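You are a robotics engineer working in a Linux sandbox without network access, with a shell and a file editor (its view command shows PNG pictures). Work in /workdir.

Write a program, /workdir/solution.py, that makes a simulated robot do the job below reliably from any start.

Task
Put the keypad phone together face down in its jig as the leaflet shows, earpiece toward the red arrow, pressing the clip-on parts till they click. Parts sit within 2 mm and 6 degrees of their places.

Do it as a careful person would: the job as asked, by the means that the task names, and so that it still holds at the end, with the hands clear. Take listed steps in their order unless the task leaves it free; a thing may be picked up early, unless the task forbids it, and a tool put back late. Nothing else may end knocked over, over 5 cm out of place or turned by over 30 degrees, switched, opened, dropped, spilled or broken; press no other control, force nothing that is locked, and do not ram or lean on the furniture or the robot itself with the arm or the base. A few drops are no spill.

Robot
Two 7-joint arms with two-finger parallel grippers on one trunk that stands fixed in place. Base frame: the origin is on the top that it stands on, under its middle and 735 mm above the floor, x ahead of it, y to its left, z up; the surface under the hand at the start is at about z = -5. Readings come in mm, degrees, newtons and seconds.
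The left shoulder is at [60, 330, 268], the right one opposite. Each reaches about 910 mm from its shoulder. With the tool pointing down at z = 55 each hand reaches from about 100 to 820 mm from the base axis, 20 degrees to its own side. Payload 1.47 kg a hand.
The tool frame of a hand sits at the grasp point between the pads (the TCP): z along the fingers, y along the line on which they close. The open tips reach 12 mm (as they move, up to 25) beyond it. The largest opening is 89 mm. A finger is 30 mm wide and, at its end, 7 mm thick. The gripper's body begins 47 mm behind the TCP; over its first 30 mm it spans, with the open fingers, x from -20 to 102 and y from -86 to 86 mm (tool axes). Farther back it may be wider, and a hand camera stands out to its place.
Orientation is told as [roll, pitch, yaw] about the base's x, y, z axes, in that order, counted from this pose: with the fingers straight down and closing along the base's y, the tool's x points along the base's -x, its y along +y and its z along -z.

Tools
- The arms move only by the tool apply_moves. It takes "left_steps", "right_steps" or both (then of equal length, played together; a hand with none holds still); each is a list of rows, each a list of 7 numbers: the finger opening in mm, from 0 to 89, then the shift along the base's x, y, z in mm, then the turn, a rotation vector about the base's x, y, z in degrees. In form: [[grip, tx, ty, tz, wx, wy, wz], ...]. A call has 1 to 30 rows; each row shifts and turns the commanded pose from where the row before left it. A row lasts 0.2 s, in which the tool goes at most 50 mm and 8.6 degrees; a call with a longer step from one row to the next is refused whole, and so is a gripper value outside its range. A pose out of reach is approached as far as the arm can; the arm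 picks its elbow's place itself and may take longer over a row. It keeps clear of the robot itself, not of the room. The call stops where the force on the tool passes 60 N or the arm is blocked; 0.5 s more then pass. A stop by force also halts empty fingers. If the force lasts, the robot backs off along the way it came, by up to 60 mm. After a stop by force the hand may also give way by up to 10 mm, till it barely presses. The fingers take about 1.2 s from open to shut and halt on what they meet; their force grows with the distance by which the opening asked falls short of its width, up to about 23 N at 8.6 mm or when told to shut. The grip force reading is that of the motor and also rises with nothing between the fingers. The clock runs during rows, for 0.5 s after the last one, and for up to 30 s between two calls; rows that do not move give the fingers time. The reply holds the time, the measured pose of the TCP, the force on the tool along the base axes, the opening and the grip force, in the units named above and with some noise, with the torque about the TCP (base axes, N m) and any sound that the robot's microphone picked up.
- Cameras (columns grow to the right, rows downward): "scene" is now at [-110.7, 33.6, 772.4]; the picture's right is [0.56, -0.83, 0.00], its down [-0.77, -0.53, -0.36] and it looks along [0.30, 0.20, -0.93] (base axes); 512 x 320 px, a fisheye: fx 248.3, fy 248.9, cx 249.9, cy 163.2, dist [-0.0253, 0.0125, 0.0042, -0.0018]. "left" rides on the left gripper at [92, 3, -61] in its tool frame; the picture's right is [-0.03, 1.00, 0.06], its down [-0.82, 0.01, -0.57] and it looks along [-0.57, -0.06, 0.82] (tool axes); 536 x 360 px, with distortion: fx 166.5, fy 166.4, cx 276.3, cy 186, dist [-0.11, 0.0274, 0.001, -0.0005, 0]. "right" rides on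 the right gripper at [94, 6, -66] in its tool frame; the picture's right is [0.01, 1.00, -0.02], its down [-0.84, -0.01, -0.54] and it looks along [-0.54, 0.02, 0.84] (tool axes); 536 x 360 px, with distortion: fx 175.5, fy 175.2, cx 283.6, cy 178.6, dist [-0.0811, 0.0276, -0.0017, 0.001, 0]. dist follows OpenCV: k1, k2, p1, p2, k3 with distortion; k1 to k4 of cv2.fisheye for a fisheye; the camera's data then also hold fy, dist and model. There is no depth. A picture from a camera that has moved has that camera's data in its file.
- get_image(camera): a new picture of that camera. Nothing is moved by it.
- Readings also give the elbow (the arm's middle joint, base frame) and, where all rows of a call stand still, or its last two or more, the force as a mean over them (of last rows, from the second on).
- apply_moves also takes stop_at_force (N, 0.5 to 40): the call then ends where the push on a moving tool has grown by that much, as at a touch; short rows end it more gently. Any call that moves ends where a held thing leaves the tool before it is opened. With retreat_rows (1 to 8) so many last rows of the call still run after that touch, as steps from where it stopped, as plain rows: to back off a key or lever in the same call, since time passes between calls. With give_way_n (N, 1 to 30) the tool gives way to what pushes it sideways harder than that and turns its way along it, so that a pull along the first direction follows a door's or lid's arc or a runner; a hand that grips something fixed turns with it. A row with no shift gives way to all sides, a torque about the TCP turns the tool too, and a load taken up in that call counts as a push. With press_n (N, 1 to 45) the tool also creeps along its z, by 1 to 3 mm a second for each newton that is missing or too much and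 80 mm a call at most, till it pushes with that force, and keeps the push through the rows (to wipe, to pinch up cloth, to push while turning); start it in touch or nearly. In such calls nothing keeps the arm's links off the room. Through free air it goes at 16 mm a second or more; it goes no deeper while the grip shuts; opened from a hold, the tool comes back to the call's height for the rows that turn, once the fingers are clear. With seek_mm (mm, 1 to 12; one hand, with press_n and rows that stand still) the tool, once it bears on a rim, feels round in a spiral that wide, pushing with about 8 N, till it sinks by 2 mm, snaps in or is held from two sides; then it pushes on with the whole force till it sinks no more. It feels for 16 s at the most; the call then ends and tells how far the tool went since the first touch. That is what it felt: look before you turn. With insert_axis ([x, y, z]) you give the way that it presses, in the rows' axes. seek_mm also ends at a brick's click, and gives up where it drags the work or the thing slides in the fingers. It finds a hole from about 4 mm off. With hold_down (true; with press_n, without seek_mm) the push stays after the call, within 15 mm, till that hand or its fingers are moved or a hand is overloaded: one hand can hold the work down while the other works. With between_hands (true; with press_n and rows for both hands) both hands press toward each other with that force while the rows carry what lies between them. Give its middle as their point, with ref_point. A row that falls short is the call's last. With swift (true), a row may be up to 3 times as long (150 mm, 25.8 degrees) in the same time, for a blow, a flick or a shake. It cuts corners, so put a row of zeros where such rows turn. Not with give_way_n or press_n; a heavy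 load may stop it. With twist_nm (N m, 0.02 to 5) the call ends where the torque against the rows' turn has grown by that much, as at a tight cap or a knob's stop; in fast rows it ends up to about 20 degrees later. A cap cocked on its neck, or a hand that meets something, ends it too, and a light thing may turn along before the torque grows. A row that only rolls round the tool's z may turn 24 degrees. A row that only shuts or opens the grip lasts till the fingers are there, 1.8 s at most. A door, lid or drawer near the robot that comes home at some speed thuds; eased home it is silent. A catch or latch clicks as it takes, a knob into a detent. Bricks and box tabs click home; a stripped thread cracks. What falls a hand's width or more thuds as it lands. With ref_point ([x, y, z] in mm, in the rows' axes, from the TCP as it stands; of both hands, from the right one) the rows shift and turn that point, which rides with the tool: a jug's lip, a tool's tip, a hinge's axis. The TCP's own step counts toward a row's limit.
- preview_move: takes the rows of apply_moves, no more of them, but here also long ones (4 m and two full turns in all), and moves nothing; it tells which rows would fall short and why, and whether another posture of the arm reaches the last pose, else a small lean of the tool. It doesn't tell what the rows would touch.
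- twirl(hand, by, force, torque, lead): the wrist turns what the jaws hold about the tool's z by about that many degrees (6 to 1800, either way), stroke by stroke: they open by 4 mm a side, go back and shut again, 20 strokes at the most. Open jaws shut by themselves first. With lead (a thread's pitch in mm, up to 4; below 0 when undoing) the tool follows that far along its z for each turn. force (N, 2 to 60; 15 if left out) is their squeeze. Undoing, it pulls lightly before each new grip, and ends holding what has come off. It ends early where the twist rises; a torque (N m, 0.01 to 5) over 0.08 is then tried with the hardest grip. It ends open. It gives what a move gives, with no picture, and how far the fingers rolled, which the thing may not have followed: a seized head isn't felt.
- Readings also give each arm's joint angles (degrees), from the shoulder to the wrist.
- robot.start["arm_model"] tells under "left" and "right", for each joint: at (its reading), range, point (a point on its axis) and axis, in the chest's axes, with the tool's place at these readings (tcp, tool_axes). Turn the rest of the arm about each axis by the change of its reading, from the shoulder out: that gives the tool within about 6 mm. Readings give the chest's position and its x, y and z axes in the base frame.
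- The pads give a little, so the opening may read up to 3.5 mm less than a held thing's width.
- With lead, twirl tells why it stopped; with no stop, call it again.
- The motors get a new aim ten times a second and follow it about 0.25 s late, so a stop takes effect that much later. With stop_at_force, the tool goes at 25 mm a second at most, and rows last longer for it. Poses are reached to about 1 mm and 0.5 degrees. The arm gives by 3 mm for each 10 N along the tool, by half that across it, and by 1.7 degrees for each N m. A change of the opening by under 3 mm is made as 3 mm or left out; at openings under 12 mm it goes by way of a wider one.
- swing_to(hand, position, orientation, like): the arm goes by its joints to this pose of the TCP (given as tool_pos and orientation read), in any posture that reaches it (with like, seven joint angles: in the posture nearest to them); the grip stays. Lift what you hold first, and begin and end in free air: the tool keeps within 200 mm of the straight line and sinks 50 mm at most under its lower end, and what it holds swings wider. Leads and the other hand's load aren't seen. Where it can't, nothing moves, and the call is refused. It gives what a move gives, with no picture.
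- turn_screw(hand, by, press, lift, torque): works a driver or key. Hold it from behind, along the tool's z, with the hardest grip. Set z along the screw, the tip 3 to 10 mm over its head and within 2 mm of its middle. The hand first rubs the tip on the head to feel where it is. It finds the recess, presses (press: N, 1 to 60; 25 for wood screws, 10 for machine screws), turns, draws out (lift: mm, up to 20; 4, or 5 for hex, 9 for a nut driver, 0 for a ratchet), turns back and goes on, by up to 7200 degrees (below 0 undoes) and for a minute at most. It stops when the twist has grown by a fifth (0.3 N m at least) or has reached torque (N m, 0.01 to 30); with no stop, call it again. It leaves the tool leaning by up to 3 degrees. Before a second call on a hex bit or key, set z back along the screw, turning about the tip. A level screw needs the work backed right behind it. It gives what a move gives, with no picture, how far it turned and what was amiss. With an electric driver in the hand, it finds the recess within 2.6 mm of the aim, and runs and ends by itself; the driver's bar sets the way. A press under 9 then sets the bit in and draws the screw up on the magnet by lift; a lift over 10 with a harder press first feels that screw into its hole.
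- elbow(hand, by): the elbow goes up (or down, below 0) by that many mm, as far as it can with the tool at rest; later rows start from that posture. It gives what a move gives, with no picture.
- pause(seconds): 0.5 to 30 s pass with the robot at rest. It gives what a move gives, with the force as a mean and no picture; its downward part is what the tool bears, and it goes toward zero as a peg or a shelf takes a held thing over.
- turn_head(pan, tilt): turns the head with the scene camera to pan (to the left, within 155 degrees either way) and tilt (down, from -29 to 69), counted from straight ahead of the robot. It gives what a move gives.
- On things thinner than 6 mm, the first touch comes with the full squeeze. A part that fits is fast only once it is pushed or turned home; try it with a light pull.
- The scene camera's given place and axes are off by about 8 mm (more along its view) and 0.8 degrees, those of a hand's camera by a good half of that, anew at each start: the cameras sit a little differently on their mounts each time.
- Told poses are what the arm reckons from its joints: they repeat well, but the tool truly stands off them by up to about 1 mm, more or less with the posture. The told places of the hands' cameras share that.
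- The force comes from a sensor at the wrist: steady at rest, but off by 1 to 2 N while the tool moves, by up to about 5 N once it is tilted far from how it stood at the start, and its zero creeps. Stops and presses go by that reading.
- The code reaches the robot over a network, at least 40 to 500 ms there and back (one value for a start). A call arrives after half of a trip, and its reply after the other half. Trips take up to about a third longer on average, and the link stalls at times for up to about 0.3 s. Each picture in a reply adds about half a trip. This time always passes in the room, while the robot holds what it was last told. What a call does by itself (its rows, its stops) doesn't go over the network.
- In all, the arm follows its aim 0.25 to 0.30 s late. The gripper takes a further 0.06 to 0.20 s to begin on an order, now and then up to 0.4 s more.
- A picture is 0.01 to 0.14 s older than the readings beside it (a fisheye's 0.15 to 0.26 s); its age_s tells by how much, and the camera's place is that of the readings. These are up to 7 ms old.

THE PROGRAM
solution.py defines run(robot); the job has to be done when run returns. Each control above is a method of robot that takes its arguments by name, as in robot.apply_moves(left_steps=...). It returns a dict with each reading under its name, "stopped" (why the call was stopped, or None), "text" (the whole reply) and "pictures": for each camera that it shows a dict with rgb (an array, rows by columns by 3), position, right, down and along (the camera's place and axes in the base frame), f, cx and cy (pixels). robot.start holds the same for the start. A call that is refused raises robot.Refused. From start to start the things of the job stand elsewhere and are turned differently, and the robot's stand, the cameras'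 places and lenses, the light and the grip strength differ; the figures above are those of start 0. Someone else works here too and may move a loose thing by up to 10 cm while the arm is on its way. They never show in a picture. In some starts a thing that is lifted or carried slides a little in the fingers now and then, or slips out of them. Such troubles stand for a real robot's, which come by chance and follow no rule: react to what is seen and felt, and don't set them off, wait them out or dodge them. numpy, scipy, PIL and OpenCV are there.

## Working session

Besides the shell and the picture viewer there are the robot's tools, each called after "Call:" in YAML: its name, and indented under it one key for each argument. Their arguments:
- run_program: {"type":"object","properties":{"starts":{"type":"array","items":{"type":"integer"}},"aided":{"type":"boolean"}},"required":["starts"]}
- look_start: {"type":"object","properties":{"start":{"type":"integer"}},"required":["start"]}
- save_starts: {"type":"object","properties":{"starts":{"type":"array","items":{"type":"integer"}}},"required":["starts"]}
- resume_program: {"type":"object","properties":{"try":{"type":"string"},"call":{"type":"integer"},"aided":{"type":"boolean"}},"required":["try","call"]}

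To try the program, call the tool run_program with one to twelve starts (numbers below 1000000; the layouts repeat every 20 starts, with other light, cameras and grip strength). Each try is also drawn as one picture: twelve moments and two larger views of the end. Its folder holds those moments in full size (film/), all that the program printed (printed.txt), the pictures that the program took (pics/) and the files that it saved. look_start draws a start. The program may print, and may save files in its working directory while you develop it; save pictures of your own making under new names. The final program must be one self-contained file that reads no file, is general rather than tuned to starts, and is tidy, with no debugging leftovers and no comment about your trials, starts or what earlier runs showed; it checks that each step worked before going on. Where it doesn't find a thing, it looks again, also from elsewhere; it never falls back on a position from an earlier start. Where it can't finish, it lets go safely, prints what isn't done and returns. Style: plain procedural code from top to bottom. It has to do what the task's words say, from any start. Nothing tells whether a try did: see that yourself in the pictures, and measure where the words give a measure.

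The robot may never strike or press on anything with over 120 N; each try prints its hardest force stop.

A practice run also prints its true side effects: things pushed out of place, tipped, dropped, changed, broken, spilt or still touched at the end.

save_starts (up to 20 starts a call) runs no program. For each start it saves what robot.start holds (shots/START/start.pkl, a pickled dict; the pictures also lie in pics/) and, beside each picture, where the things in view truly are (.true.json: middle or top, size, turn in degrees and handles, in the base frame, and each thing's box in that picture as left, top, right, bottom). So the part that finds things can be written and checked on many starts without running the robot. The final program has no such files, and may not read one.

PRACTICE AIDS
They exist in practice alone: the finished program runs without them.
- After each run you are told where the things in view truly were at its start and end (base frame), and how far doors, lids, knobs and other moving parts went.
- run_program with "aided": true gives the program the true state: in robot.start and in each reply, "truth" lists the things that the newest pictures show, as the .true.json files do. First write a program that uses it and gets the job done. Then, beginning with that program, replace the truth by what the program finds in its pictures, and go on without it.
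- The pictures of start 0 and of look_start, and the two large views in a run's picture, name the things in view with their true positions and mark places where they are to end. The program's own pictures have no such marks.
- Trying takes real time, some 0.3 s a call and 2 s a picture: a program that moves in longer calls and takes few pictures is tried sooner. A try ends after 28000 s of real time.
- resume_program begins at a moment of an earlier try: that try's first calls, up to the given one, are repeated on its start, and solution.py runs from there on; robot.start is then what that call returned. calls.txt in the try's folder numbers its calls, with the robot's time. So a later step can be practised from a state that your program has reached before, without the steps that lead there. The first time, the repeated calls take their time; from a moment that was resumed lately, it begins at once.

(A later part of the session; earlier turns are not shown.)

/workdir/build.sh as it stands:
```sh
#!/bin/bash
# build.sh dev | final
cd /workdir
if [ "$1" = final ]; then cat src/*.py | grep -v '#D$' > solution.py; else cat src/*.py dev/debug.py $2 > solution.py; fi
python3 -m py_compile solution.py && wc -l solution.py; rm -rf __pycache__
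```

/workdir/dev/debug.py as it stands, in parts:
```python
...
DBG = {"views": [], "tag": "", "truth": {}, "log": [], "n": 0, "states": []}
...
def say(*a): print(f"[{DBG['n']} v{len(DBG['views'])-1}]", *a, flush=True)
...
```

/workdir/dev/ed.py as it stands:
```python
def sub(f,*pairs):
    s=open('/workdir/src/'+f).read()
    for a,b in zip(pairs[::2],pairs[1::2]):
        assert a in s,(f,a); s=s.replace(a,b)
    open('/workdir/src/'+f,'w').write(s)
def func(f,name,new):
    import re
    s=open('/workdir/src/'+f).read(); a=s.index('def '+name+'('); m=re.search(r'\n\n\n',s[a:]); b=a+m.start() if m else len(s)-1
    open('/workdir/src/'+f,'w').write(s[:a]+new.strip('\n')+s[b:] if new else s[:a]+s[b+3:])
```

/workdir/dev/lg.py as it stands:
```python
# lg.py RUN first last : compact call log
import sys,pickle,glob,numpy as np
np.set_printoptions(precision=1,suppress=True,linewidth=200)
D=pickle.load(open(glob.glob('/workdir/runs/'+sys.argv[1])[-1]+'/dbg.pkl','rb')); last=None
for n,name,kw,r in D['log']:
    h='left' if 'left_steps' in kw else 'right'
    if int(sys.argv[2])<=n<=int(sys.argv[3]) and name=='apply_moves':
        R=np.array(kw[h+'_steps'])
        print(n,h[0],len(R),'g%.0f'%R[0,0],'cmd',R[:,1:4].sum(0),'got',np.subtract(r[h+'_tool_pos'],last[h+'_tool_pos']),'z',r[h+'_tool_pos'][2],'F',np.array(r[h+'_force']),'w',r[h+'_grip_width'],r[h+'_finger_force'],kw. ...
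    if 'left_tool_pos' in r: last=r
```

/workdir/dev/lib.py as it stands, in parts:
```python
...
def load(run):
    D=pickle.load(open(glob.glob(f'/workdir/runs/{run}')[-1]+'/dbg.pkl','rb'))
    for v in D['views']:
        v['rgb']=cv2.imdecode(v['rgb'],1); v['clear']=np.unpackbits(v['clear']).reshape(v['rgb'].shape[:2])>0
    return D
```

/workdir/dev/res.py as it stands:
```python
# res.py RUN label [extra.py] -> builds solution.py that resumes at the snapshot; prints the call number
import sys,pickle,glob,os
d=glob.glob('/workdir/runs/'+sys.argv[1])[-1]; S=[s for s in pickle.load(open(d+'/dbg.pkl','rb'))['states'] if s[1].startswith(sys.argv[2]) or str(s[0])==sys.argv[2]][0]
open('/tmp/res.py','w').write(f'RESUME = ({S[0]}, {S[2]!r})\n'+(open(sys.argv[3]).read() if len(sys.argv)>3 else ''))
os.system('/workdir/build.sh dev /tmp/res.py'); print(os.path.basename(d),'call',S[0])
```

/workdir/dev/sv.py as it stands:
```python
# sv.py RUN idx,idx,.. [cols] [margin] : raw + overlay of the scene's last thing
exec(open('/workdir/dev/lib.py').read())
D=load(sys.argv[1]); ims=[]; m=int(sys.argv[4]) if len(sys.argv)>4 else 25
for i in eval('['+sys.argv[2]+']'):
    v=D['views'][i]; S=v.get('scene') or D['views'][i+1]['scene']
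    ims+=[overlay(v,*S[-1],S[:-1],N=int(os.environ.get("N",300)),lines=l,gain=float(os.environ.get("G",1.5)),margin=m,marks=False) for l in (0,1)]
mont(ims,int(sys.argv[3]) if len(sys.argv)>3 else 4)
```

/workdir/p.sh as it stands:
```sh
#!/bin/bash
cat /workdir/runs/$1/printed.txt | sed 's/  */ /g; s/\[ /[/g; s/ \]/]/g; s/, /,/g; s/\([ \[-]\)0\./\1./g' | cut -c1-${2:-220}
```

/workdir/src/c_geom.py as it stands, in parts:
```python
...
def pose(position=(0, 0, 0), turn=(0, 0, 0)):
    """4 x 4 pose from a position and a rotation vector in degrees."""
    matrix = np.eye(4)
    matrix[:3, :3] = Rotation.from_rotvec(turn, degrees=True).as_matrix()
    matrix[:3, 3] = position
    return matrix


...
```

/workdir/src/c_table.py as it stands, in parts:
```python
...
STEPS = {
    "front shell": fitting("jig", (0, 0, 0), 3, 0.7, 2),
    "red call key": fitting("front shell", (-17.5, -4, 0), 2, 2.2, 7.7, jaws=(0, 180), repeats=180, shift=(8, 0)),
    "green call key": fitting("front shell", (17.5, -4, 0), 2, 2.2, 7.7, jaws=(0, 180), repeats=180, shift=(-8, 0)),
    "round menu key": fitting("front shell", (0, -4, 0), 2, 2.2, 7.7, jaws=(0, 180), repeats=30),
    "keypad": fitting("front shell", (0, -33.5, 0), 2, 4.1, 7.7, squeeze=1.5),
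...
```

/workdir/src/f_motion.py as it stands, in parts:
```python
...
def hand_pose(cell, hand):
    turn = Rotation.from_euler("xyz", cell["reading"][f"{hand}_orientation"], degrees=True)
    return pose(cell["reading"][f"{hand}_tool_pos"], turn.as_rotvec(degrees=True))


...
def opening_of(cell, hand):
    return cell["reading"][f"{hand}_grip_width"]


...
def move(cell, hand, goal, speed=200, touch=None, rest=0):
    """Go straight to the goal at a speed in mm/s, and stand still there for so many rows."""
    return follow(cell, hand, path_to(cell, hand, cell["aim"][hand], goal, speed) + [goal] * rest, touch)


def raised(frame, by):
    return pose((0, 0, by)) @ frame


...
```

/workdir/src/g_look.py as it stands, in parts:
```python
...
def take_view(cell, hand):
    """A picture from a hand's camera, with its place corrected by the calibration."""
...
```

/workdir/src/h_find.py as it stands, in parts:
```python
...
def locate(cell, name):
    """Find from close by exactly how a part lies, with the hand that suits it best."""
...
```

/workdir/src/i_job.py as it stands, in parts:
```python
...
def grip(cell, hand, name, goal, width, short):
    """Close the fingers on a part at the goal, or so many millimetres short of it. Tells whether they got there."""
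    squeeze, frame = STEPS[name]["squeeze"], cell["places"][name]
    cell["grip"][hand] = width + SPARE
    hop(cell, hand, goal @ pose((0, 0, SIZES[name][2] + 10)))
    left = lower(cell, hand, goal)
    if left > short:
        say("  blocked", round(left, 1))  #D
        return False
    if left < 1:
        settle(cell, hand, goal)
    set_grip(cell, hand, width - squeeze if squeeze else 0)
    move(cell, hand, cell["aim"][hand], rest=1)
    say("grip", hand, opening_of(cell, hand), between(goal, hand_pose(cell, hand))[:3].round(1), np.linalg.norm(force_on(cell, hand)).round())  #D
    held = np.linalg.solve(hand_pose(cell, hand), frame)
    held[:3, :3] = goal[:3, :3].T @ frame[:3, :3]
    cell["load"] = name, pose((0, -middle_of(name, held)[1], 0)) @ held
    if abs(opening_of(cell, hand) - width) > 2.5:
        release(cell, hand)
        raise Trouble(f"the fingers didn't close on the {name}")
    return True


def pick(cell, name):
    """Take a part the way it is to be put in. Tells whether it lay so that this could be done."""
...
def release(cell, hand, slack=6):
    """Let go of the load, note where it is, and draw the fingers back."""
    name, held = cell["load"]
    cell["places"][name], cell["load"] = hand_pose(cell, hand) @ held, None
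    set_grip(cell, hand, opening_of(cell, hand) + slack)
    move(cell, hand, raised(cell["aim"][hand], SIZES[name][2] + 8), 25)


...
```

Call:
run_program:
  starts: [40,41,42]
  aided: true

```text
start 40: the program ran to its end; ended at 573 s after 386 calls; force stops 0; side effects: the hand isn't clear of kp green; picture: runs/021_start40/film.png
truly, at the start (base frame, mm): front shell middle [300.0, 143.0, 17.0], turned 91.0 degrees; display middle [258.0, 249.0, 15.0], turned 103.0 degrees; keypad middle [333.0, 228.0, 15.0], turned -92.0 degrees; round menu key middle [267.0, 308.0, 15.0], turned -97.0 degrees; green call key middle [322.0, 301.0, 15.0], turned -97.0 degrees; red call key middle [376.0, 295.0, 15.0], turned -97.0 degrees; earpiece middle [398.0, 221.0, 14.0], turned -97.0 degrees; green circuit board middle [258.0, -82.0, 13.0], turned -94.0 degrees; camera middle [378.0, -90.0, 14.0], turned 65.0 degrees; ringer speaker middle [387.0, -163.0, 14.0], turned 68.0 degrees; rear frame middle [250.0, -169.0, 18.0], turned 83.0 degrees; small battery middle [368.0, -246.0, 15.0], turned 7.0 degrees; orange back cover middle [231.0, -251.0, 16.0], turned -96.0 degrees; keypad phone leaflet middle [584.0, -23.0, 128.0], turned -96.0 degrees; phone jig middle [314.0, 25.0, 13.0], turned -97.0 degrees; keypad phone parts board middle [319.0, 25.0, 7.0], turned -97.0 degrees
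truly, at the end (base frame, mm): front shell middle [314.0, 25.0, 25.0], turned -97.0 degrees; display middle [258.0, 249.0, 15.0], turned 103.0 degrees; keypad middle [280.0, 29.0, 23.0], turned -97.0 degrees; round menu key middle [310.0, 26.0, 23.0], turned -92.0 degrees; green call key middle [307.0, 9.0, 23.0], turned -96.0 degrees; red call key middle [312.0, 43.0, 23.0], turned -96.0 degrees; earpiece middle [398.0, 221.0, 14.0], turned -97.0 degrees; green circuit board middle [258.0, -82.0, 13.0], turned -94.0 degrees; camera middle [378.0, -90.0, 14.0], turned 65.0 degrees; ringer speaker middle [387.0, -163.0, 14.0], turned 68.0 degrees; rear frame middle [250.0, -169.0, 18.0], turned 83.0 degrees; small battery middle [368.0, -246.0, 15.0], turned 7.0 degrees; orange back cover middle [231.0, -251.0, 16.0], turned -96.0 degrees; phone jig middle [314.0, 25.0, 13.0], turned -97.0 degrees; keypad phone parts board middle [319.0, 25.0, 7.0], turned -97.0 degrees; keypad phone leaflet middle [584.0, -23.0, 128.0], turned -96.0 degrees
                                                                                                                                                                                                                                                                                                                                                                                                                                                                                                                                                                                                                                                                                                                                                                                                                                                                                                                                                                                                                                                                                                                                                                                                                                                                                                                                                                                          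                                                                                                                                                                                                                                                                                                                                                                                                                                                                                                                                                                                                                                                                                                                                                                                                                                                                                                                                                                                                                                                                                                                                                                                 real 589 cpu 62 views 78

start 41: the program ran to its end; ended at 621 s after 403 calls; force stops 0; side effects: none; picture: runs/021_start41/film.png
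truly, at the start (base frame, mm): front shell middle [281.0, 60.0, 16.0], turned 97.0 degrees; display middle [220.0, 140.0, 14.0], turned -81.0 degrees; keypad middle [297.0, 161.0, 14.0], turned -80.0 degrees; round menu key middle [216.0, 225.0, 14.0], turned -85.0 degrees; green call key middle [270.0, 230.0, 14.0], turned -85.0 degrees; red call key middle [325.0, 235.0, 14.0], turned -85.0 degrees; earpiece middle [359.0, 169.0, 13.0], turned 76.0 degrees; green circuit board middle [290.0, -151.0, 13.0], turned -95.0 degrees; camera middle [411.0, -135.0, 14.0], turned 96.0 degrees; ringer speaker middle [426.0, -201.0, 13.0], turned -80.0 degrees; rear frame middle [287.0, -246.0, 17.0], turned 91.0 degrees; small battery middle [437.0, -296.0, 14.0], turned -149.0 degrees; orange back cover middle [292.0, -329.0, 15.0], turned 91.0 degrees; keypad phone leaflet middle [587.0, 9.0, 122.0], turned -84.0 degrees; phone jig middle [321.0, -41.0, 12.0], turned -85.0 degrees; keypad phone parts board middle [326.0, -41.0, 6.0], turned -85.0 degrees
truly, at the end (base frame, mm): front shell middle [322.0, -42.0, 24.0], turned -85.0 degrees; display middle [220.0, 140.0, 14.0], turned -81.0 degrees; keypad middle [337.0, 135.0, 6.0], turned -80.0 degrees; round menu key middle [318.0, -42.0, 23.0], turned -99.0 degrees; green call key middle [319.0, -60.0, 23.0], turned -84.0 degrees; red call key middle [316.0, -25.0, 23.0], turned -85.0 degrees; earpiece middle [359.0, 169.0, 13.0], turned 76.0 degrees; green circuit board middle [290.0, -151.0, 13.0], turned -95.0 degrees; camera middle [412.0, -135.0, 14.0], turned 96.0 degrees; ringer speaker middle [426.0, -201.0, 13.0], turned -80.0 degrees; rear frame middle [287.0, -246.0, 17.0], turned 91.0 degrees;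 small battery middle [437.0, -296.0, 14.0], turned -149.0 degrees; orange back cover middle [292.0, -329.0, 15.0], turned 91.0 degrees; phone jig middle [321.0, -41.0, 12.0], turned -85.0 degrees; keypad phone parts board middle [326.0, -41.0, 6.0], turned -85.0 degrees; keypad phone leaflet middle [587.0, 9.0, 122.0], turned -84.0 degrees
                                                                                                                                                                                                                                                                                                                                                                                                                                                                                                                                                                                                                                                                                                                                                                                                                                                                                                                                                                                                                                                                                                                                                                                                                                                                                                                                                                                                                                                                                                                                                                                                                                                                                                                                                                                                                                                                                                                                                                                                                                                                                                                                         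                                                                                                                                                                                                                                                                                                                                                                                                                                  real 642 cpu 73 views 75

start 42: the program ran to its end; ended at 689 s after 404 calls; force stops 0; side effects: none; picture: runs/021_start42/film.png
truly, at the start (base frame, mm): front shell middle [280.0, 120.0, 13.0], turned 98.0 degrees; display middle [234.0, 200.0, 12.0], turned 90.0 degrees; keypad middle [298.0, 221.0, 12.0], turned -79.0 degrees; round menu key middle [216.0, 284.0, 12.0], turned -84.0 degrees; green call key middle [271.0, 290.0, 12.0], turned -84.0 degrees; red call key middle [325.0, 296.0, 12.0], turned -84.0 degrees; earpiece middle [362.0, 226.0, 11.0], turned 114.0 degrees; green circuit board middle [296.0, -98.0, 10.0], turned -102.0 degrees; camera middle [414.0, -78.0, 11.0], turned 107.0 degrees; ringer speaker middle [434.0, -145.0, 11.0], turned -76.0 degrees; rear frame middle [318.0, -185.0, 14.0], turned 102.0 degrees; small battery middle [443.0, -234.0, 11.0], turned -167.0 degrees; orange back cover middle [317.0, -272.0, 12.0], turned 96.0 degrees; keypad phone leaflet middle [598.0, 69.0, 121.0], turned -84.0 degrees; phone jig middle [325.0, 19.0, 9.0], turned -84.0 degrees; keypad phone parts board middle [330.0, 20.0, 3.0], turned -84.0 degrees
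truly, at the end (base frame, mm): front shell middle [326.0, 19.0, 21.0], turned -84.0 degrees; display middle [234.0, 200.0, 12.0], turned 90.0 degrees; keypad middle [295.0, 183.0, 4.0], turned -80.0 degrees; round menu key middle [322.0, 19.0, 20.0], turned -91.0 degrees; green call key middle [324.0, 2.0, 20.0], turned 96.0 degrees; red call key middle [320.0, 36.0, 20.0], turned -84.0 degrees; earpiece middle [362.0, 226.0, 11.0], turned 114.0 degrees; green circuit board middle [296.0, -98.0, 10.0], turned -102.0 degrees; rear frame middle [318.0, -185.0, 14.0], turned 102.0 degrees; orange back cover middle [317.0, -272.0, 12.0], turned 96.0 degrees; phone jig middle [325.0, 19.0, 9.0], turned -84.0 degrees; keypad phone parts board middle [330.0, 20.0, 3.0], turned -84.0 degrees; keypad phone leaflet middle [598.0, 69.0, 121.0], turned -84.0 degrees
                                                                                                                                                                                                                                                                                                                                                                                                                                                                                                                                                                                                                                                                                                                                                                                                                                                                                                                                                                                                                                                                                                                                                                                                                                                                                                                                                                                                                                                                                                                                                                                        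                                                                                                                                                                                                                                                                                                                                                                                                                                                                                                                                                                                                                                                                                                                                                                                                                                                                                                                                                                                   real 640 cpu 67 views 77
```

```bash
cd /workdir && ./p.sh 021_start40 170 | grep -v 'per view' | head -90; for s in 41 42; do ./p.sh 021_start$s 170 | sed -n '/== keypad/,$p' | head -22; done
```

```text
[4 v0] find_jig [.73 .64 .52 .52 .47 .45] [.95 .85 .6 .6 .6 .61] [-1.2 -3.5 -2.2 . .2 .]
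[26 v7] calibrated right [.57 -2.26 -3.51 .04 -.04 -.35] f 168 blur .4 jig [-.8 .4 .1 .2 . .] floor 3.6
[36 v11] find_jig [.72 .64 .56 .55 .51 .48] [.93 .86 .58 .59 .56 .51] [-8.4 -1. .7 .3 .4 .]
[58 v18] calibrated left [-8.98 -2.28 1.44 -.53 .41 -.07] f 201 blur .8 jig [-1. .7 -.4 .6 . .] floor 3.1
[64 v21] survey front s .88,red cal .90,green c .91,round m .95,keypad .93,display .95,earpiec .92,circuit .89,ringer .97,camera .94,rear fr .95,battery .97,back co .86,
[64 v21] == front shell
[68 v23] check left jig .94 [. .1 -.]
[72 v25] locate front shell left .85 [-.9 .6 -.4 .7 .1 .] foot 8.21 
[80 v25] grip left 56.1 [.5 .2 .5] 1.0
[84 v26] sight jig .94 [-.2 .1 .2] held [-. -.1 . .3 -.3 .2] .88 [-.3 .2 -.8 -.1 .3 .]
[86 v26] dab [. .] [-.2 .1 2.9]
[88 v26] dab [.4 .] [-.1 -. 2.8]
[90 v26] dab [.6 .] [.3 -. -.1]
[98 v28] locate front shell left .98 [-.8 .3 -.6 .7 .2 .] foot 16.04 jig .92 [.5 -.1 -.2]
[98 v28] sits? [.04 .18 . -. . .18]
[102 v28] pat [.5 -.8 .4]
[103 v28] == red call key
[109 v30] locate red call key left .87 [-.2 -.2 -1. .8 2.6 .] foot 7.02 
[115 v30] grip left 12.0 [. .1 .3] .0
[119 v31] sight jig .95 [-.3 -.2 -.1] held [-.5 . .2 -. .1 -.] .75 [-.9 1. -.8 -.3 .2 .]
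[121 v31] dab [. .] [-.5 -.1 1.3]
[123 v31] dab [.2 .] [.4 -.2 .2]
[131 v33] locate red call key left .87 [-.7 . .2 .4 1.5 .] foot 16.2 jig .90 [.5 -.1 .]
[131 v33] sits? [-.09 .38 -. -. . .86]
[135 v33] pat [-. .3 .1]
[136 v33] == green call key
[142 v35] locate green call key left .89 [-.7 .1 -.1 .3 .6 .] foot 7.93 
[148 v35] grip left 12.0 [-.6 .2 -.] .0
[152 v36] sight jig .88 [-.4 -.2 -.1] held [-.2 -. . . -.1 .] .51 [-.3 .1 -.4 -.4 .2 .]
[154 v36] dab [. .] [-.5 -.2 2.4]
[156 v36] dab [.2 .] [-.3 .4 .3]
[164 v38] locate green call key left .86 [-.4 .1 . .4 2.9 .] foot 16.06 jig .91 [. .1 .1]
[164 v38] sits? [.24 -.15 -. -. . 1.25]
[168 v38] pat [-.4 -.2 .]
[169 v38] == round menu key
[176 v40] check right jig .92 [.3 .2 -.4]
[180 v42] locate round menu key right .87 [-.7 .5 .8 -5.1 2.9 .] foot 8.25 
[186 v42] grip right 18.9 [.5 -. 1.3] .0
[190 v43] sight jig .91 [.3 -.1 -.] held [.2 -.1 . . . -.] .67 [-.7 .3 -.1 -4.7 .3 .]
[192 v43] dab [. .] [-.5 .1 .1]
[200 v45] locate round menu key right .97 [-.3 .1 .7 -6.6 1. .] foot 16.1 jig .93 [-.4 .4 .1]
[200 v45] sits? [.29 .02 -. -. . -1.31]
[204 v45] pat [.1 -. -.2]
[205 v45] == keypad
[212 v47] check left jig .96 [-.3 -.2 .3]
[216 v49] locate keypad left .95 [-.5 .8 .3 .6 .3 .] foot 8.23 
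keypad: stopped in row 1 (left hand): the held thing left the tool; the commanded pose is now the measured one
[233 v51] locate keypad left .94 [-1. .4 .4 .6 .4 .] foot 8.31 
[245 v51] grip left 45.9 [. .1 .1] 1.0
keypad: the part is caught
[254 v53] locate keypad left .93 [-.9 .5 .5 .6 .7 .] foot 8.37 
[260 v53] grip left 45.9 [-.1 . .3] 1.0
keypad: stopped in row 2 (left hand): the held thing left the tool; the commanded pose is now the measured one
[268 v55] check left jig .96 [-.1 .1 .]
[272 v57] locate keypad left .96 [-.8 .6 -.3 .6 .5 .] foot 7.65 
[278 v57] grip left 45.9 [-.2 .2 .3] 1.0
keypad: the part is caught
[287 v59] locate keypad left .96 [-.5 -.1 . .4 .4 .] foot 7.93 
[301 v59] grip left 45.9 [.5 .2 .4] 1.0
keypad: the part is caught
[310 v61] locate keypad left .95 [-.4 .4 .4 .3 .2 .] foot 8.29 
[316 v61] grip left 44.7 [.3 .1 1.4] .0
[320 v62] sight jig .96 [-. .2 -.] held [. .3 -.1 .5 -.1 -.] -.1 [-48.7 -200.5 12.7 -8.5 .4 .]
[322 v62] dab [. .] [.1 1. -.9]
[330 v64] near -.04 [-50.6 -210.4 6.1 171.8 6.7 .]
[330 v64] locate keypad left .28 [-.9 -155.4 16.8 -9.6 7.6 .] foot 24.73 jig .92 [-.5 -.1 -.4]
[334 v66] near .15 [1.5 -154.5 15.5 -9.9 5.2 .]
[334 v66] locate keypad left .15 [1.5 -154.5 15.5 -9.9 5.2 .] foot 23.43 jig .89 [.5 -. .4]
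[348 v72] survey keypad .93,
[352 v74] check right jig .94 [.1 .1 -.5]
[356 v76] locate keypad right .94 [-.5 .5 .8 .1 .1 .] foot 8.21 
[374 v76] grip right 45.6 [.2 -.2 .7] 1.0
[378 v77] sight jig .95 [.2 .3 -.] held [. -.1 . .1 -. -.] .19 [-.7 .7 1.7 .3 .3 .]
[380 v77] dab [. .] [-.3 .4 2.5]
[382 v77] dab [.2 -.1] [-.5 .4 1.9]
[384 v77] dab [.2 -.1] [.3 .3 -.4]
Traceback (most recent call last):
 File "solution.py",line 1489,in run
 try: _run(Spy(robot))
 File "solution.py",line 1446,in run
 assemble(cell)
 File "solution.py",line 1452,in assemble
 mount_part(cell,name)
 File "solution.py",line 1423,in mount_part
 raise Trouble(f"the {name} isn't in its seat")
<run_path>.Trouble: the keypad isn't in its seat
 real 589 cpu 62 views 78
[221 v45] == keypad
[227 v47] locate keypad right .96 [.3 .8 .7 .6 .2 .] foot 7.5 
[233 v47] grip right 45.3 [.6 . .3] .0
[237 v48] sight jig .97 [-.3 -.2 -.1] held [-.1 .4 -.1 .8 -.2 -.] .04 [-6.6 -171.3 17. -2.9 .7 11.]
[239 v48] dab [. .] [.2 .1 -.1]
[247 v50] near -.02 [-4.2 -162. 9.6 -10. 7.3 11.]
[247 v50] locate keypad right .29 [17. -119.5 17.5 .3 6.6 11.] foot 21.32 jig .89 [-.4 -.2 -.2]
[251 v52] near .1 [7.5 -120.7 17.4 -177. 3.9 11.]
[251 v52] locate keypad right .13 [57.6 -165.6 11.2 2. 23.7 11.] foot 15.34 jig .89 [.4 .2 .3]
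[265 v58] survey keypad .91,
[269 v60] check left jig .95 [1.1 -1.1 -.6]
[273 v62] near .94 [-.1 -.8 -.5 -.3 10.8 11.]
[273 v62] locate keypad left .94 [-.1 -.8 -.5 -.3 10.8 11.] foot 3.36 
[273 v62] lay out keypad left cost 10 width 46 depth 5.0 tilt 11
[278 v62] blocked 7.8
[278 v62] lay out keypad left cost 11 width 46 depth 5.0 tilt 11
[283 v62] blocked 8.0
[283 v62] lay out keypad left cost 11 width 46 depth 5.0 tilt 11
[288 v62] blocked 7.9
[288 v62] lay out keypad left cost 13 width 46 depth 5.0 tilt 11
[293 v62] blocked 8.1
[293 v62] lay out keypad left cost 13 width 46 depth 5.0 tilt 11
[200 v45] == keypad
[206 v47] locate keypad right .92 [.3 -.4 -.2 -.1 .6 .] foot 8.16 
[212 v47] grip right 45.6 [-.6 -.2 .3] 1.0
keypad: stopped in row 2 (right hand): the held thing left the tool; the commanded pose is now the measured one
[220 v49] check right jig .94 [. -.2 -.1]
[224 v51] locate keypad right .95 [. -.7 -.6 -.5 .1 .] foot 7.83 
[232 v51] grip right 45.3 [.4 .3 .3] .0
[236 v52] sight jig .96 [. .1 -.] held [-.1 . -. .5 -. -.] .08 [-5.4 -205. 12.6 -3.8 .6 .]
[238 v52] dab [. .] [-.1 .6 .2]
[246 v54] near -.04 [-3.2 -215. 7.3 173.1 4.4 .]
[246 v54] locate keypad right .24 [12.1 -153. 11.7 177.7 7.4 .] foot 20.17 jig .90 [-. .1 -.]
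[250 v56] near .11 [1.9 -153.9 11.2 -179. 7.8 .]
[250 v56] locate keypad right .13 [60. -197.6 1.8 -.2 14.9 .] foot 10.36 jig .91 [.1 . -.]
[264 v62] survey keypad .91,
[268 v64] check left jig .95 [-.7 .1 .6]
[272 v66] locate keypad left .87 [-.1 .4 .4 .8 .3 .] foot 8.29 
[284 v66] grip left 45.6 [. -. .3] .0
keypad: stopped in row 5 (left hand): the held thing left the tool; the commanded pose is now the measured one
[293 v68] check left jig .95 [-. .3 -.]
[297 v70] near .58 [2.1 -11.3 -2.3 .4 8.3 8.]
[297 v70] locate keypad left .92 [-.3 .9 -.3 .4 8.4 8.] foot 2.65 
[297 v70] lay out keypad left cost 8 width 46 depth 5.4 tilt 8
```

```bash
cd /workdir && python3 dev/lg.py 021_start40 222 226 60; python3 dev/lg.py 021_start40 243 248 100;  python3 dev/lg.py 021_start40 259 262 60; python3 dev/lg.py 021_start40 315 319;  python3 dev/lg.py 021_start40 373 377; python3 dev/lg.py 021_start41 232 236;  python3 dev/lg.py 021_start42 211 214; python3 dev/lg.py 021_start42 283 286; python3 - <<'EOF'
import pickle
D=pickle.load(open('/workdir/runs/021_start40/dbg.pkl','rb'))
print([l for l in D['log'][246][3]['text'].split('\n') if not l.startswith(('left','right'))])
EOF
```

```text
222 l 2 g51 cmd [ 0.  0. -3.] got [-0.1 -0.5 -3.1] z 38.6 F [0.2 0.  0. ] w 50.7 0.1 4 
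223 l 1 g51 cmd [0.2 0.4 2.9] got [0.2 0.8 2.8] z 41.4 F [0.1 0.  0.1] w 50.7 0.1  
224 l 2 g51 cmd [ 0.  0. -3.] got [ 0.3  0.2 -2.1] z 39.3 F [ 0.1 -0.3  0.5] w 50.7 0.1 4 
225 l 1 g51 cmd [ 0.  -0.   2.6] got [-0.2 -0.1  1.6] z 40.9 F [ 0.  -0.3  0.4] w 50.7 0.0  
226 l 2 g51 cmd [ 0.  0. -3.] got [ 0.4 -0.1 -2.2] z 38.7 F [-0.1  0.  -0.1] w 50.7 0.0 4 
243 l 2 g51 cmd [ 0.  0. -3.] got [ 0.1  0.  -2.5] z 38.3 F [ 0.  -0.3 -0.2] w 50.7 0.0 4 
244 l 1 g44 cmd [0. 0. 0.] got [0.1 0.  0.3] z 38.6 F [-0.1 -0.2  0.8] w 45.9 8.2  
245 l 2 g44 cmd [0. 0. 0.] got [ 0.  -0.1 -0.1] z 38.5 F [ 0.4 -0.1  0.4] w 45.9 5.9  
246 l 2 g44 cmd [0.  0.  4.1] got [ 0.3 -0.2  4.6] z 43.1 F [ 0.1  0.  -0.1] w 54.0 0.1 6 stopped in row 2 (left hand): the force on the tool changed by as much as was asked; the commanded p
247 l 1 g60 cmd [0. 0. 0.] got [-0.3  0.2  0. ] z 43.1 F [0.  0.1 0.1] w 60.0 0.0  
248 l 4 g60 cmd [ 0.   0.  15.9] got [ 0.3  0.1 16.2] z 59.3 F [ 0.   0.  -0.1] w 60.0 0.1  
259 l 1 g44 cmd [0. 0. 0.] got [0.  0.  0.3] z 38.6 F [ 0.3 -0.1  1.1] w 45.9 10.9  
260 l 2 g44 cmd [0. 0. 0.] got [ 0.1 -0.1  0.1] z 38.7 F [ 0.4 -0.1  0.8] w 45.9 5.9  
261 l 2 g44 cmd [0.  0.  4.4] got [-0.2  0.1  4.5] z 43.2 F [ 0.5 -0.1 -0.1] w 44.4 0.0 6 stopped in row 2 (left hand): the held thing left the tool; 
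262 l 1 g50 cmd [0. 0. 0.] got [0. 0. 0.] z 43.2 F [ 0.7 -0.1 -0.2] w 50.4 0.0  
315 l 1 g44 cmd [0. 0. 0.] got [ 0.1  0.  -0.1] z 39.8 F [ 0.4 -0.2  0.3] w 44.7 0.1  
316 l 2 g44 cmd [0. 0. 0.] got [0. 0. 0.] z 39.8 F [ 0.4 -0.1  0.2] w 44.7 0.1  
317 l 2 g44 cmd [0.  0.  4.5] got [-0.2  0.   4.7] z 44.5 F [ 0.5  0.1 -0.4] w 44.7 0.1 6 
318 l 17 g44 cmd [ -47.5 -200.3   18.2] got [ -48.1 -200.6   17.8] z 62.3 F [ 0.4 -0.3  0.1] w 44.7 0.0  
319 l 4 g44 cmd [ 0.   0.  -9.5] got [ 0.  -0.1 -9.8] z 52.5 F [ 0.5 -0.1  0.1] w 44.7 0.2 4 
373 r 1 g44 cmd [0. 0. 0.] got [0.1 0.  0.4] z 39.8 F [-0.1 -1.   1.8] w 45.6 10.9  
374 r 2 g44 cmd [0. 0. 0.] got [ 0.  -0.1 -0.2] z 39.6 F [ 0.  -0.2  0.8] w 45.6 2.7  
375 r 2 g44 cmd [0.  0.  4.5] got [0.  0.4 4.6] z 44.2 F [ 0.  -0.1  0.4] w 44.4 0.1 6 
376 r 17 g44 cmd [ -47.1 -200.6   18.2] got [ -45.9 -201.7   17.9] z 62.1 F [-0.2  0.1  0.4] w 44.4 0.6  
377 r 4 g44 cmd [-0.2  0.  -9.5] got [-0.9  0.4 -9.4] z 52.7 F [ 0.1 -0.1  0.6] w 44.4 0.2 4 
232 r 1 g44 cmd [0. 0. 0.] got [0.  0.1 0.1] z 38.8 F [ 0.3  0.  -0.2] w 45.3 1.0  
233 r 2 g44 cmd [0. 0. 0.] got [0. 0. 0.] z 38.8 F [ 0.4 -0.1  0. ] w 45.3 1.7  
234 r 2 g44 cmd [0.  0.  4.3] got [-0.1 -0.1  4.3] z 43.1 F [ 0.4  0.1 -0.3] w 45.3 0.2 6 
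235 r 17 g44 cmd [  -8.7 -206.7   18.4] got [  -8.6 -206.9   18.4] z 61.5 F [ 0.3  0.1 -0.4] w 44.9 0.0  
236 r 4 g44 cmd [ 0.   0.  -9.5] got [ 0.2  0.7 -9.8] z 51.7 F [ 0.3  0.1 -0.4] w 44.9 0.1 4 
211 r 1 g44 cmd [0. 0. 0.] got [0.3 0.1 0.6] z 35.4 F [ 0.  -0.5  1.9] w 45.6 11.1  
212 r 2 g44 cmd [0. 0. 0.] got [ 0.   0.1 -0.2] z 35.2 F [0.3 0.3 0.7] w 45.6 2.7  
213 r 2 g44 cmd [0.  0.  4.4] got [ 0.  -0.3  4.7] z 39.9 F [0.  0.  0.2] w 38.1 0.0 6 stopped in row 2 (ri
214 r 1 g44 cmd [0. 0. 0.] got [0. 0. 0.] z 39.9 F [0.1 0.  0.2] w 45.0 0.0  
283 l 1 g44 cmd [0. 0. 0.] got [0.  0.  0.2] z 35.7 F [-0.2 -0.1  0.4] w 45.6 3.3  
284 l 2 g44 cmd [0. 0. 0.] got [0. 0. 0.] z 35.7 F [-0.1 -0.2  0.4] w 45.6 3.4  
285 l 2 g44 cmd [0.  0.  4.3] got [ 0.1 -0.1  4.4] z 40.1 F [ 0.1 -0.1  0.1] w 45.0 0.4 6 
286 l 17 g44 cmd [  -5.4 -204.8   18.3] got [ -1.9 -51.8  -0.6] z 39.5 F [ 0.  -0.3  0. ] w 44.3 0.2  stopped in row 5 (le
['time_s: 376.2', 'chest position: [-0.0, 0.2, 268.1]', 'chest axes: [[1.0, 0.0, 0.0], [0.0, 1.0, 0.0], [0.0, 0.0, 1.0]]', 'head pan, tilt: [-16.4, 48.7]', "stopped in row 2 (left hand): the force on the tool changed by as much as was asked; the commanded pose now lies on the row's line, as far along as the tool got"]
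```

```bash
cd /workdir && cat > /tmp/x.py <<'EOF'
def assemble(cell):
    name = "keypad"
    for tips, sq in [(2.0, 1.5), (2.0, 3), (3.0, 1.5), (3.0, 3), (1.0, 3), (2.0, 6), (3.0, 6)]:
      try:
        locate(cell, name); hand = cell["working"]
        STEPS[name]["tips"], STEPS[name]["squeeze"] = tips, sq
        pick(cell, name); a = cell["aim"][hand]; r = []
        def note(): r.append((opening_of(cell, hand), cell["reading"][hand + "_finger_force"]))
        note()
        try:
            move(cell, hand, raised(a, 5), 20); note()
            move(cell, hand, raised(a, 8), 20, rest=8); note()
            take_view(cell, hand); DBG["views"][-1]["scene"] = [(name, hand_pose(cell, hand) @ cell["load"][1])]
            move(cell, hand, raised(a, 1), 20); note()
        finally:
            say("EXP", tips, sq, r); release(cell, hand)
      except Trouble as t: print(str(t)[:70])
EOF
python3 dev/res.py 021_start42 keypad /tmp/x.py
```

```text
1514 solution.py
021_start42 call 200
```

Call:
resume_program:
  try: "021_start42"
  call: 200
  aided: true

```text
start 42: the program ran to its end; ended at 518 s after 121 calls; force stops 0; side effects: none; picture: runs/022_start42/film.png
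truly, at the start (base frame, mm): front shell middle [280.0, 120.0, 13.0], turned 98.0 degrees; display middle [234.0, 200.0, 12.0], turned 90.0 degrees; keypad middle [298.0, 221.0, 12.0], turned -79.0 degrees; round menu key middle [216.0, 284.0, 12.0], turned -84.0 degrees; green call key middle [271.0, 290.0, 12.0], turned -84.0 degrees; red call key middle [325.0, 296.0, 12.0], turned -84.0 degrees; earpiece middle [362.0, 226.0, 11.0], turned 114.0 degrees; green circuit board middle [296.0, -98.0, 10.0], turned -102.0 degrees; camera middle [414.0, -78.0, 11.0], turned 107.0 degrees; ringer speaker middle [434.0, -145.0, 11.0], turned -76.0 degrees; rear frame middle [318.0, -185.0, 14.0], turned 102.0 degrees; small battery middle [443.0, -234.0, 11.0], turned -167.0 degrees; orange back cover middle [317.0, -272.0, 12.0], turned 96.0 degrees; keypad phone leaflet middle [598.0, 69.0, 121.0], turned -84.0 degrees; phone jig middle [325.0, 19.0, 9.0], turned -84.0 degrees; keypad phone parts board middle [330.0, 20.0, 3.0], turned -84.0 degrees
truly, at the end (base frame, mm): front shell middle [326.0, 19.0, 21.0], turned -84.0 degrees; display middle [234.0, 200.0, 12.0], turned 90.0 degrees; keypad middle [297.0, 219.0, 12.0], turned -82.0 degrees; green call key middle [324.0, 2.0, 20.0], turned 96.0 degrees; red call key middle [320.0, 36.0, 20.0], turned -84.0 degrees; earpiece middle [362.0, 226.0, 11.0], turned 114.0 degrees; green circuit board middle [296.0, -98.0, 10.0], turned -102.0 degrees; camera middle [414.0, -78.0, 11.0], turned 107.0 degrees; ringer speaker middle [434.0, -145.0, 11.0], turned -76.0 degrees; rear frame middle [318.0, -185.0, 14.0], turned 102.0 degrees; small battery middle [443.0, -234.0, 11.0], turned -167.0 degrees; orange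 back cover middle [317.0, -272.0, 12.0], turned 96.0 degrees; phone jig middle [325.0, 19.0, 9.0], turned -84.0 degrees; keypad phone parts board middle [330.0, 20.0, 3.0], turned -84.0 degrees; keypad phone leaflet middle [598.0, 69.0, 121.0], turned -84.0 degrees
                                                                                                                                                                                                                                                                                                                                                                                                                                                                                                                                                                                                                                                                                                                                                                                                                                                                                                                                                                                                                                                                                                                                                                                                                                                                                                                                                                                                                                                                                                                                                                                                                                                                                                                                                                                                                                                                                                                                                                                                                                                                                                                                                                                                                     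                                                                                                                                                                                                                                                                                                                                                       real 151 cpu 5 views 17
```

```bash
cd /workdir && ./p.sh 022_start42 | head -50
```

```text
[206 v1] locate keypad right .91 [.1 -.4 -.4 -.1 .3 .] foot 8.01 
[216 v1] grip right 45.9 [.1 -.5 .4] .0
[220 v2] EXP 2.0 1.5 [(45.9,3.1),(45.9,2.9),(45.9,2.7),(45.9,2.4)]
[228 v4] locate keypad right .92 [-. -.6 -.5 -.2 .1 .] foot 7.91 
[234 v4] grip right 43.1 [-.3 .2 .3] .0
the fingers didn't close on the keypad
[242 v6] locate keypad right .95 [-.1 -.4 -.6 -.7 .2 .] foot 7.78 
[252 v6] grip right 45.9 [.1 .5 .4] .0
[256 v7] EXP 3.0 1.5 [(45.9,2.3),(44.3,0.8),(44.0,0.1),(45.6,4.2)]
[264 v9] locate keypad right .94 [.3 -.7 -.5 . .1 .] foot 7.86 
[272 v9] grip right 45.9 [.1 -.5 .9] 2.0
[274 v9] EXP 3.0 3 [(45.9,9.2),(44.0,3.6)]
stopped in row 4 (right hand): the held thing left the tool; the comma
[282 v11] near .35 [4.6 1.8 5.2 -.9 3.8 .]
[282 v11] locate keypad right .95 [.3 -. -.4 -.1 .2 .] foot 8.05 
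stopped in row 1 (right hand): the held thing left the tool; the comma
[293 v13] locate keypad right .94 [.2 -.4 -.5 -.3 .1 .] foot 7.88 
[299 v13] grip right 40.0 [.3 -.1 .3] .0
the fingers didn't close on the keypad
[307 v15] locate keypad right .92 [.1 -.8 -.8 -.6 .4 .] foot 7.57 
[315 v15] grip right 44.3 [.2 -1.1 4.7] 7.0
[319 v16] EXP 3.0 6 [(44.3,11.8),(41.5,4.7),(41.2,3.6),(45.0,13.7)]
 real 151 cpu 5 views 17
```

```bash
cd /workdir && for r in "233 234" "271 274" "286 289" "298 299" "314 320"; do python3 dev/lg.py 022_start42 $r; done | cut -c1-130; N=300 G=1.2 python3 dev/sv.py 022_start42 2,7,16 6 30
```

```text
233 r 1 g43 cmd [0. 0. 0.] got [0.  0.  0.1] z 33.2 F [0.2 0.  0.2] w 43.1 0.6  
234 r 2 g43 cmd [0. 0. 0.] got [ 0.   0.  -0.1] z 33.1 F [0.1 0.1 0.3] w 43.1 0.7  
271 r 1 g43 cmd [0. 0. 0.] got [0.1 0.1 1. ] z 34.9 F [ 0.  -0.2  1.4] w 45.9 8.8  
272 r 2 g43 cmd [0. 0. 0.] got [ 0.   0.  -0.2] z 34.7 F [0.1 0.3 1.6] w 45.9 9.2  
273 r 2 g43 cmd [0. 0. 5.] got [ 0.  -0.1  4.7] z 39.4 F [ 0.1 -0.2  2.1] w 44.0 3.6  
274 r 9 g43 cmd [0. 0. 3.] got [-0.2 -0.3  2.4] z 41.8 F [0.  0.1 0. ] w 42.8 0.1  stopped in row 4 (ri
286 r 8 g51 cmd [  0.    0.  -17.9] got [ -0.1  -0.2 -17.9] z 31.8 F [0.2 0.  0.2] w 50.8 0.1 4 
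287 r 1 g43 cmd [0. 0. 0.] got [0.1 0.1 0.1] z 31.9 F [0.1 0.1 0. ] w 42.8 0.3  stopped in row 1 (ri
288 r 4 g89 cmd [ 0.   0.  36.3] got [ 0.1 -0.9 36.2] z 68.1 F [0.3 0.  0.1] w 88.7 0.1  
289 r 4 g89 cmd [-57.8  -9.4   0. ] got [-58.4  -9.    0.6] z 68.7 F [ 0.3 -0.3  0. ] w 88.7 0.1  
298 r 1 g40 cmd [0. 0. 0.] got [-0.5  0.2  0.3] z 33.1 F [0.1 0.  0.1] w 40.0 0.4  
299 r 2 g40 cmd [0. 0. 0.] got [0.1 0.  0. ] z 33.1 F [0.1 0.1 0.1] w 40.0 0.2  
314 r 1 g40 cmd [0. 0. 0.] got [0.2 1.  4.4] z 38.4 F [-0.4 -1.2  6.7] w 44.3 12.0  
315 r 2 g40 cmd [0. 0. 0.] got [0.  0.1 0.1] z 38.5 F [-0.3 -1.5  6.8] w 44.3 11.8  
316 r 2 g40 cmd [0. 0. 5.] got [-0.1 -0.1  3.7] z 42.2 F [-0.6 -0.2  4.1] w 41.5 4.7  
317 r 9 g40 cmd [-0.  -0.   0.7] got [0.2 0.1 0.6] z 42.8 F [-0.3  0.7  2.7] w 41.2 3.6  
319 r 2 g40 cmd [ 0.  -0.1 -7. ] got [-0.1  0.2 -5.2] z 37.6 F [-0.9 -1.8  6.5] w 45.0 13.7  
320 r 1 g51 cmd [0. 0. 0.] got [ 0.2  0.  -0.8] z 36.8 F [ 0.2 -0.1  0. ] w 50.8 0.0  
```

View /workdir/pics/a.png

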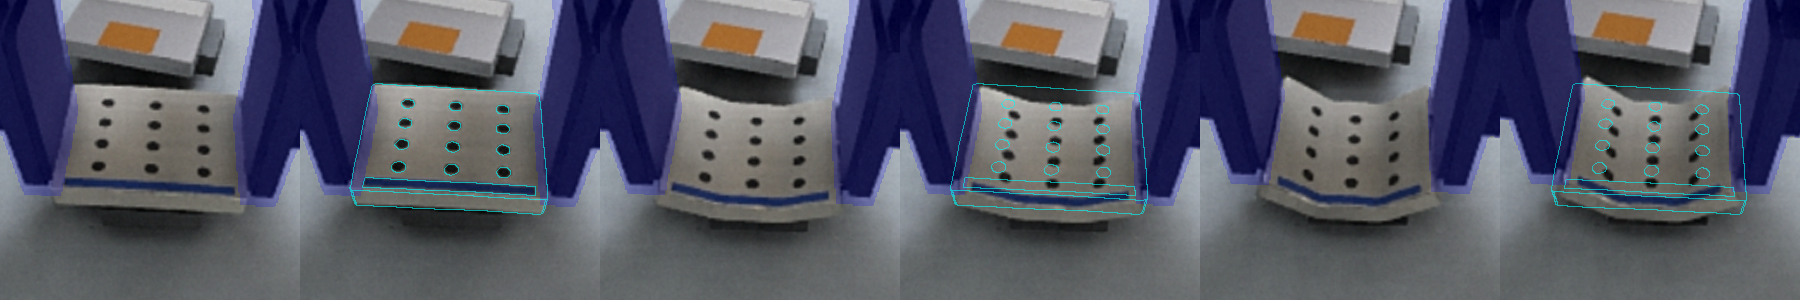

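```bash
cd /workdir && cat > /tmp/e.py <<'EOF'
exec(open('/workdir/dev/ed.py').read())
sub('i_job.py','if abs(opening_of(cell, hand) - width) > 2.5:','if abs(opening_of(cell, hand) - width) > 2.5 + squeeze:')
EOF
python3 /tmp/e.py; cat > /tmp/x.py <<'EOF'
_sg = set_grip
def set_grip(cell, hand, o):
    if DBG.get("two") and o < 46: _sg(cell, hand, o + 3.2)
    try: _sg(cell, hand, o)
    except Trouble: say("left on closing")
    DBG["f0"] = cell["reading"][hand + "_finger_force"]
SPARE = 5.5
def assemble(cell):
    name = "keypad"
    for tips, sq, two in [(1.7, 1.5, 0), (1.7, 1.0, 0), (1.7, 1.0, 1), (0.7, 1.0, 0), (0.7, 1.0, 1), (0.7, 1.5, 0), (1.7, 0.6, 0), (1.7, 2.5, 0), (2.2, 1.0, 0), (2.2, 1.5, 1)]:
      try:
        locate(cell, name); hand = cell["working"]; DBG["two"] = two
        STEPS[name]["tips"], STEPS[name]["squeeze"] = tips, sq
        if not pick(cell, name): break
        a = cell["aim"][hand]; r = [DBG["f0"]]
        def note(): r.append((opening_of(cell, hand), cell["reading"][hand + "_finger_force"]))
        note()
        try:
            move(cell, hand, raised(a, 12), 20); note()
            move(cell, hand, pose((0, -30, 12)) @ a, 70); move(cell, hand, raised(a, 12), 70, rest=2); note()
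            take_view(cell, hand); DBG["views"][-1]["scene"] = [(name, hand_pose(cell, hand) @ cell["load"][1])]
            move(cell, hand, raised(a, 1), 20)
        finally:
            say("EXP", tips, sq, two, r); release(cell, hand)
      except Trouble as t: print(str(t)[:70])
EOF
python3 dev/res.py 021_start40 keypad /tmp/x.py
```

```text
1522 solution.py
021_start40 call 205
```

Call:
resume_program:
  try: "021_start40"
  call: 205
  aided: true

```text
start 40: the program ran to its end; ended at 576 s after 218 calls; force stops 0; side effects: none; picture: runs/023_start40/film.png
truly, at the start (base frame, mm): front shell middle [300.0, 143.0, 17.0], turned 91.0 degrees; display middle [258.0, 249.0, 15.0], turned 103.0 degrees; keypad middle [333.0, 228.0, 15.0], turned -92.0 degrees; round menu key middle [267.0, 308.0, 15.0], turned -97.0 degrees; green call key middle [322.0, 301.0, 15.0], turned -97.0 degrees; red call key middle [376.0, 295.0, 15.0], turned -97.0 degrees; earpiece middle [398.0, 221.0, 14.0], turned -97.0 degrees; green circuit board middle [258.0, -82.0, 13.0], turned -94.0 degrees; camera middle [378.0, -90.0, 14.0], turned 65.0 degrees; ringer speaker middle [387.0, -163.0, 14.0], turned 68.0 degrees; rear frame middle [250.0, -169.0, 18.0], turned 83.0 degrees; small battery middle [368.0, -246.0, 15.0], turned 7.0 degrees; orange back cover middle [231.0, -251.0, 16.0], turned -96.0 degrees; keypad phone leaflet middle [584.0, -23.0, 128.0], turned -96.0 degrees; phone jig middle [314.0, 25.0, 13.0], turned -97.0 degrees; keypad phone parts board middle [319.0, 25.0, 7.0], turned -97.0 degrees
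truly, at the end (base frame, mm): front shell middle [313.0, 25.0, 25.0], turned -97.0 degrees; display middle [258.0, 249.0, 15.0], turned 103.0 degrees; keypad middle [332.0, 227.0, 15.0], turned -89.0 degrees; round menu key middle [309.0, 25.0, 23.0], turned -92.0 degrees; green call key middle [307.0, 8.0, 23.0], turned -97.0 degrees; red call key middle [311.0, 43.0, 23.0], turned -96.0 degrees; earpiece middle [398.0, 221.0, 14.0], turned -97.0 degrees; green circuit board middle [258.0, -82.0, 13.0], turned -94.0 degrees; camera middle [378.0, -90.0, 14.0], turned 65.0 degrees; ringer speaker middle [387.0, -163.0, 14.0], turned 68.0 degrees; rear frame middle [250.0, -169.0, 18.0], turned 83.0 degrees; small battery middle [368.0, -246.0, 15.0], turned 7.0 degrees; orange back cover middle [231.0, -251.0, 16.0], turned -96.0 degrees; phone jig middle [314.0, 25.0, 13.0], turned -97.0 degrees; keypad phone parts board middle [319.0, 25.0, 7.0], turned -97.0 degrees; keypad phone leaflet middle [584.0, -23.0, 128.0], turned -96.0 degrees
                                                                                                                                                                                                                                                                                                                                                                                                                                                                                                                                                                                                                                                                                                                                                                                                                                                                                                                                                                                                                                                                                                                                                                                                                                                                                                                                                                                         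                                                                                                                                                                                                                                                                                                                                                                                                                                                                                                                                                                                                                                                                                                                                                                                                                                                                                                                                                                                                                                                                                                                                                                                   real 202 cpu 6 views 32
```

```bash
cd /workdir && ./p.sh 023_start40 | grep -v locate | head -50
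```

```text
[212 v1] check left jig .96 [-.3 -.3 .3]
[226 v3] grip left 44.1 [-.1 -.4 -.] .0
[231 v4] EXP 1.7 1.5 0 [.1,(44.1,0.3),(44.1,0.8),(44.1,0.4)]
[249 v6] grip left 45.9 [.2 -. .3] .0
[254 v7] EXP 1.7 1.0 0 [2.9,(45.9,2.7),(45.9,2.7),(45.9,2.5)]
[269 v9] grip left 45.9 [-. .5 .2] .0
[274 v10] EXP 1.7 1.0 1 [3.4,(45.9,3.0),(45.9,2.6),(45.9,2.1)]
[288 v12] grip left 45.9 [.3 -.1 .3] .0
[293 v13] EXP .7 1.0 0 [2.3,(45.9,2.5),(45.9,3.1),(45.9,2.7)]
[312 v15] grip left 45.9 [.1 -.4 .2] .0
[317 v16] EXP .7 1.0 1 [2.1,(45.9,3.7),(45.9,2.9),(45.9,3.1)]
[331 v18] grip left 44.1 [.3 .5 .1] .0
[336 v19] EXP .7 1.5 0 [.2,(44.1,0.3),(44.1,0.4),(44.1,0.3)]
[354 v21] grip left 45.3 [-.1 . .2] .0
[359 v22] EXP 1.7 .6 0 [.5,(45.3,0.2),(45.3,0.4),(45.3,1.0)]
[377 v24] grip left 43.2 [-.5 -.1 .3] .0
[382 v25] EXP 1.7 2.5 0 [8.7,(43.2,0.6),(43.2,0.7),(43.2,0.1)]
[396 v27] grip left 45.3 [.1 .3 .3] 1.0
[401 v28] EXP 2.2 1.0 0 [.7,(45.3,0.0),(45.3,0.4),(45.3,0.6)]
[415 v30] left on closing
[416 v30] grip left 45.3 [-.1 .1 -.1] 1.0
[421 v31] EXP 2.2 1.5 1 [.2,(45.3,0.7),(45.3,0.5),(45.3,0.5)]
 real 202 cpu 6 views 32
```

```bash
cd /workdir && for s in 41 42; do ./p.sh 021_start$s 130 | sed -n '/== keypad/,$p' | tail -n +23 | head -14; done;  N=300 G=1.2 python3 dev/sv.py 021_start41 61,62 4 60; python3 dev/lg.py 021_start41 274 279
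```

```text
[298 v62] blocked 7.6
[298 v62] push keypad left [22.24 3.4] cost 21
[311 v64] near .93 [.1 .1 -.3 -.3 8.2 8.]
[311 v64] locate keypad left .93 [.1 .1 -.3 -.3 8.1 8.] foot 2.57 
[311 v64] lay out keypad left cost 9 width 46 depth 5.3 tilt 8
[316 v64] blocked 7.2
[316 v64] lay out keypad left cost 11 width 46 depth 5.3 tilt 8
[321 v64] blocked 7.4
[321 v64] lay out keypad left cost 13 width 46 depth 5.3 tilt 8
[326 v64] blocked 7.6
[326 v64] lay out keypad left cost 14 width 46 depth 5.3 tilt 8
[331 v64] blocked 7.4
[331 v64] lay out keypad left cost 16 width 46 depth 5.3 tilt 8
[341 v64] grip left 43.2 [. -.2 .4] .0
[302 v70] blocked 7.7
[302 v70] lay out keypad left cost 10 width 46 depth 5.4 tilt 8
[307 v70] blocked 7.7
[307 v70] lay out keypad left cost 10 width 46 depth 5.4 tilt 8
[312 v70] blocked 7.7
[312 v70] lay out keypad left cost 11 width 46 depth 5.3 tilt 8
[317 v70] blocked 7.6
[317 v70] lay out keypad left cost 12 width 46 depth 5.3 tilt 8
[322 v70] blocked 7.7
[322 v70] push keypad left [-5.81 -8.75] cost 16
[335 v72] locate keypad left .91 [-.6 .2 .1 .1 .1 .] foot .05 
[335 v72] lay out keypad left cost 31 width 46 depth 5.3 tilt 0
[340 v72] blocked 5.6
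[340 v72] lay out keypad left cost 32 width 46 depth 5.3 tilt 0
274 l 1 g51 cmd [0.  0.  9.4] got [-0.9 -0.7  9.8] z 70.5 F [-0.4  0.1  0.2] w 50.4 0.0  
275 l 4 g51 cmd [ 0.7 -7.   0. ] got [ 1.2 -6.5  0.4] z 70.9 F [-0.5  0.   0.2] w 50.4 0.1  
276 l 4 g51 cmd [  0.    0.  -21.1] got [ -0.6   0.5 -21.3] z 49.6 F [-0.5  0.   0.4] w 50.4 0.0  
277 l 8 g51 cmd [ -0.5   3.3 -17.6] got [  0.1   2.2 -10.8] z 38.8 F [-0.7  0.1  1. ] w 50.4 0.1 4 stopped in row 7 (le
278 l 1 g51 cmd [0. 0. 1.] got [-0.1 -0.3  1. ] z 39.8 F [-0.7 -0.2  0.3] w 50.4 0.0  
279 l 3 g51 cmd [ 0.  0. 31.] got [ 0.  -0.8 30.7] z 70.5 F [-0.6  0.   0.2] w 50.4 0.1  
```

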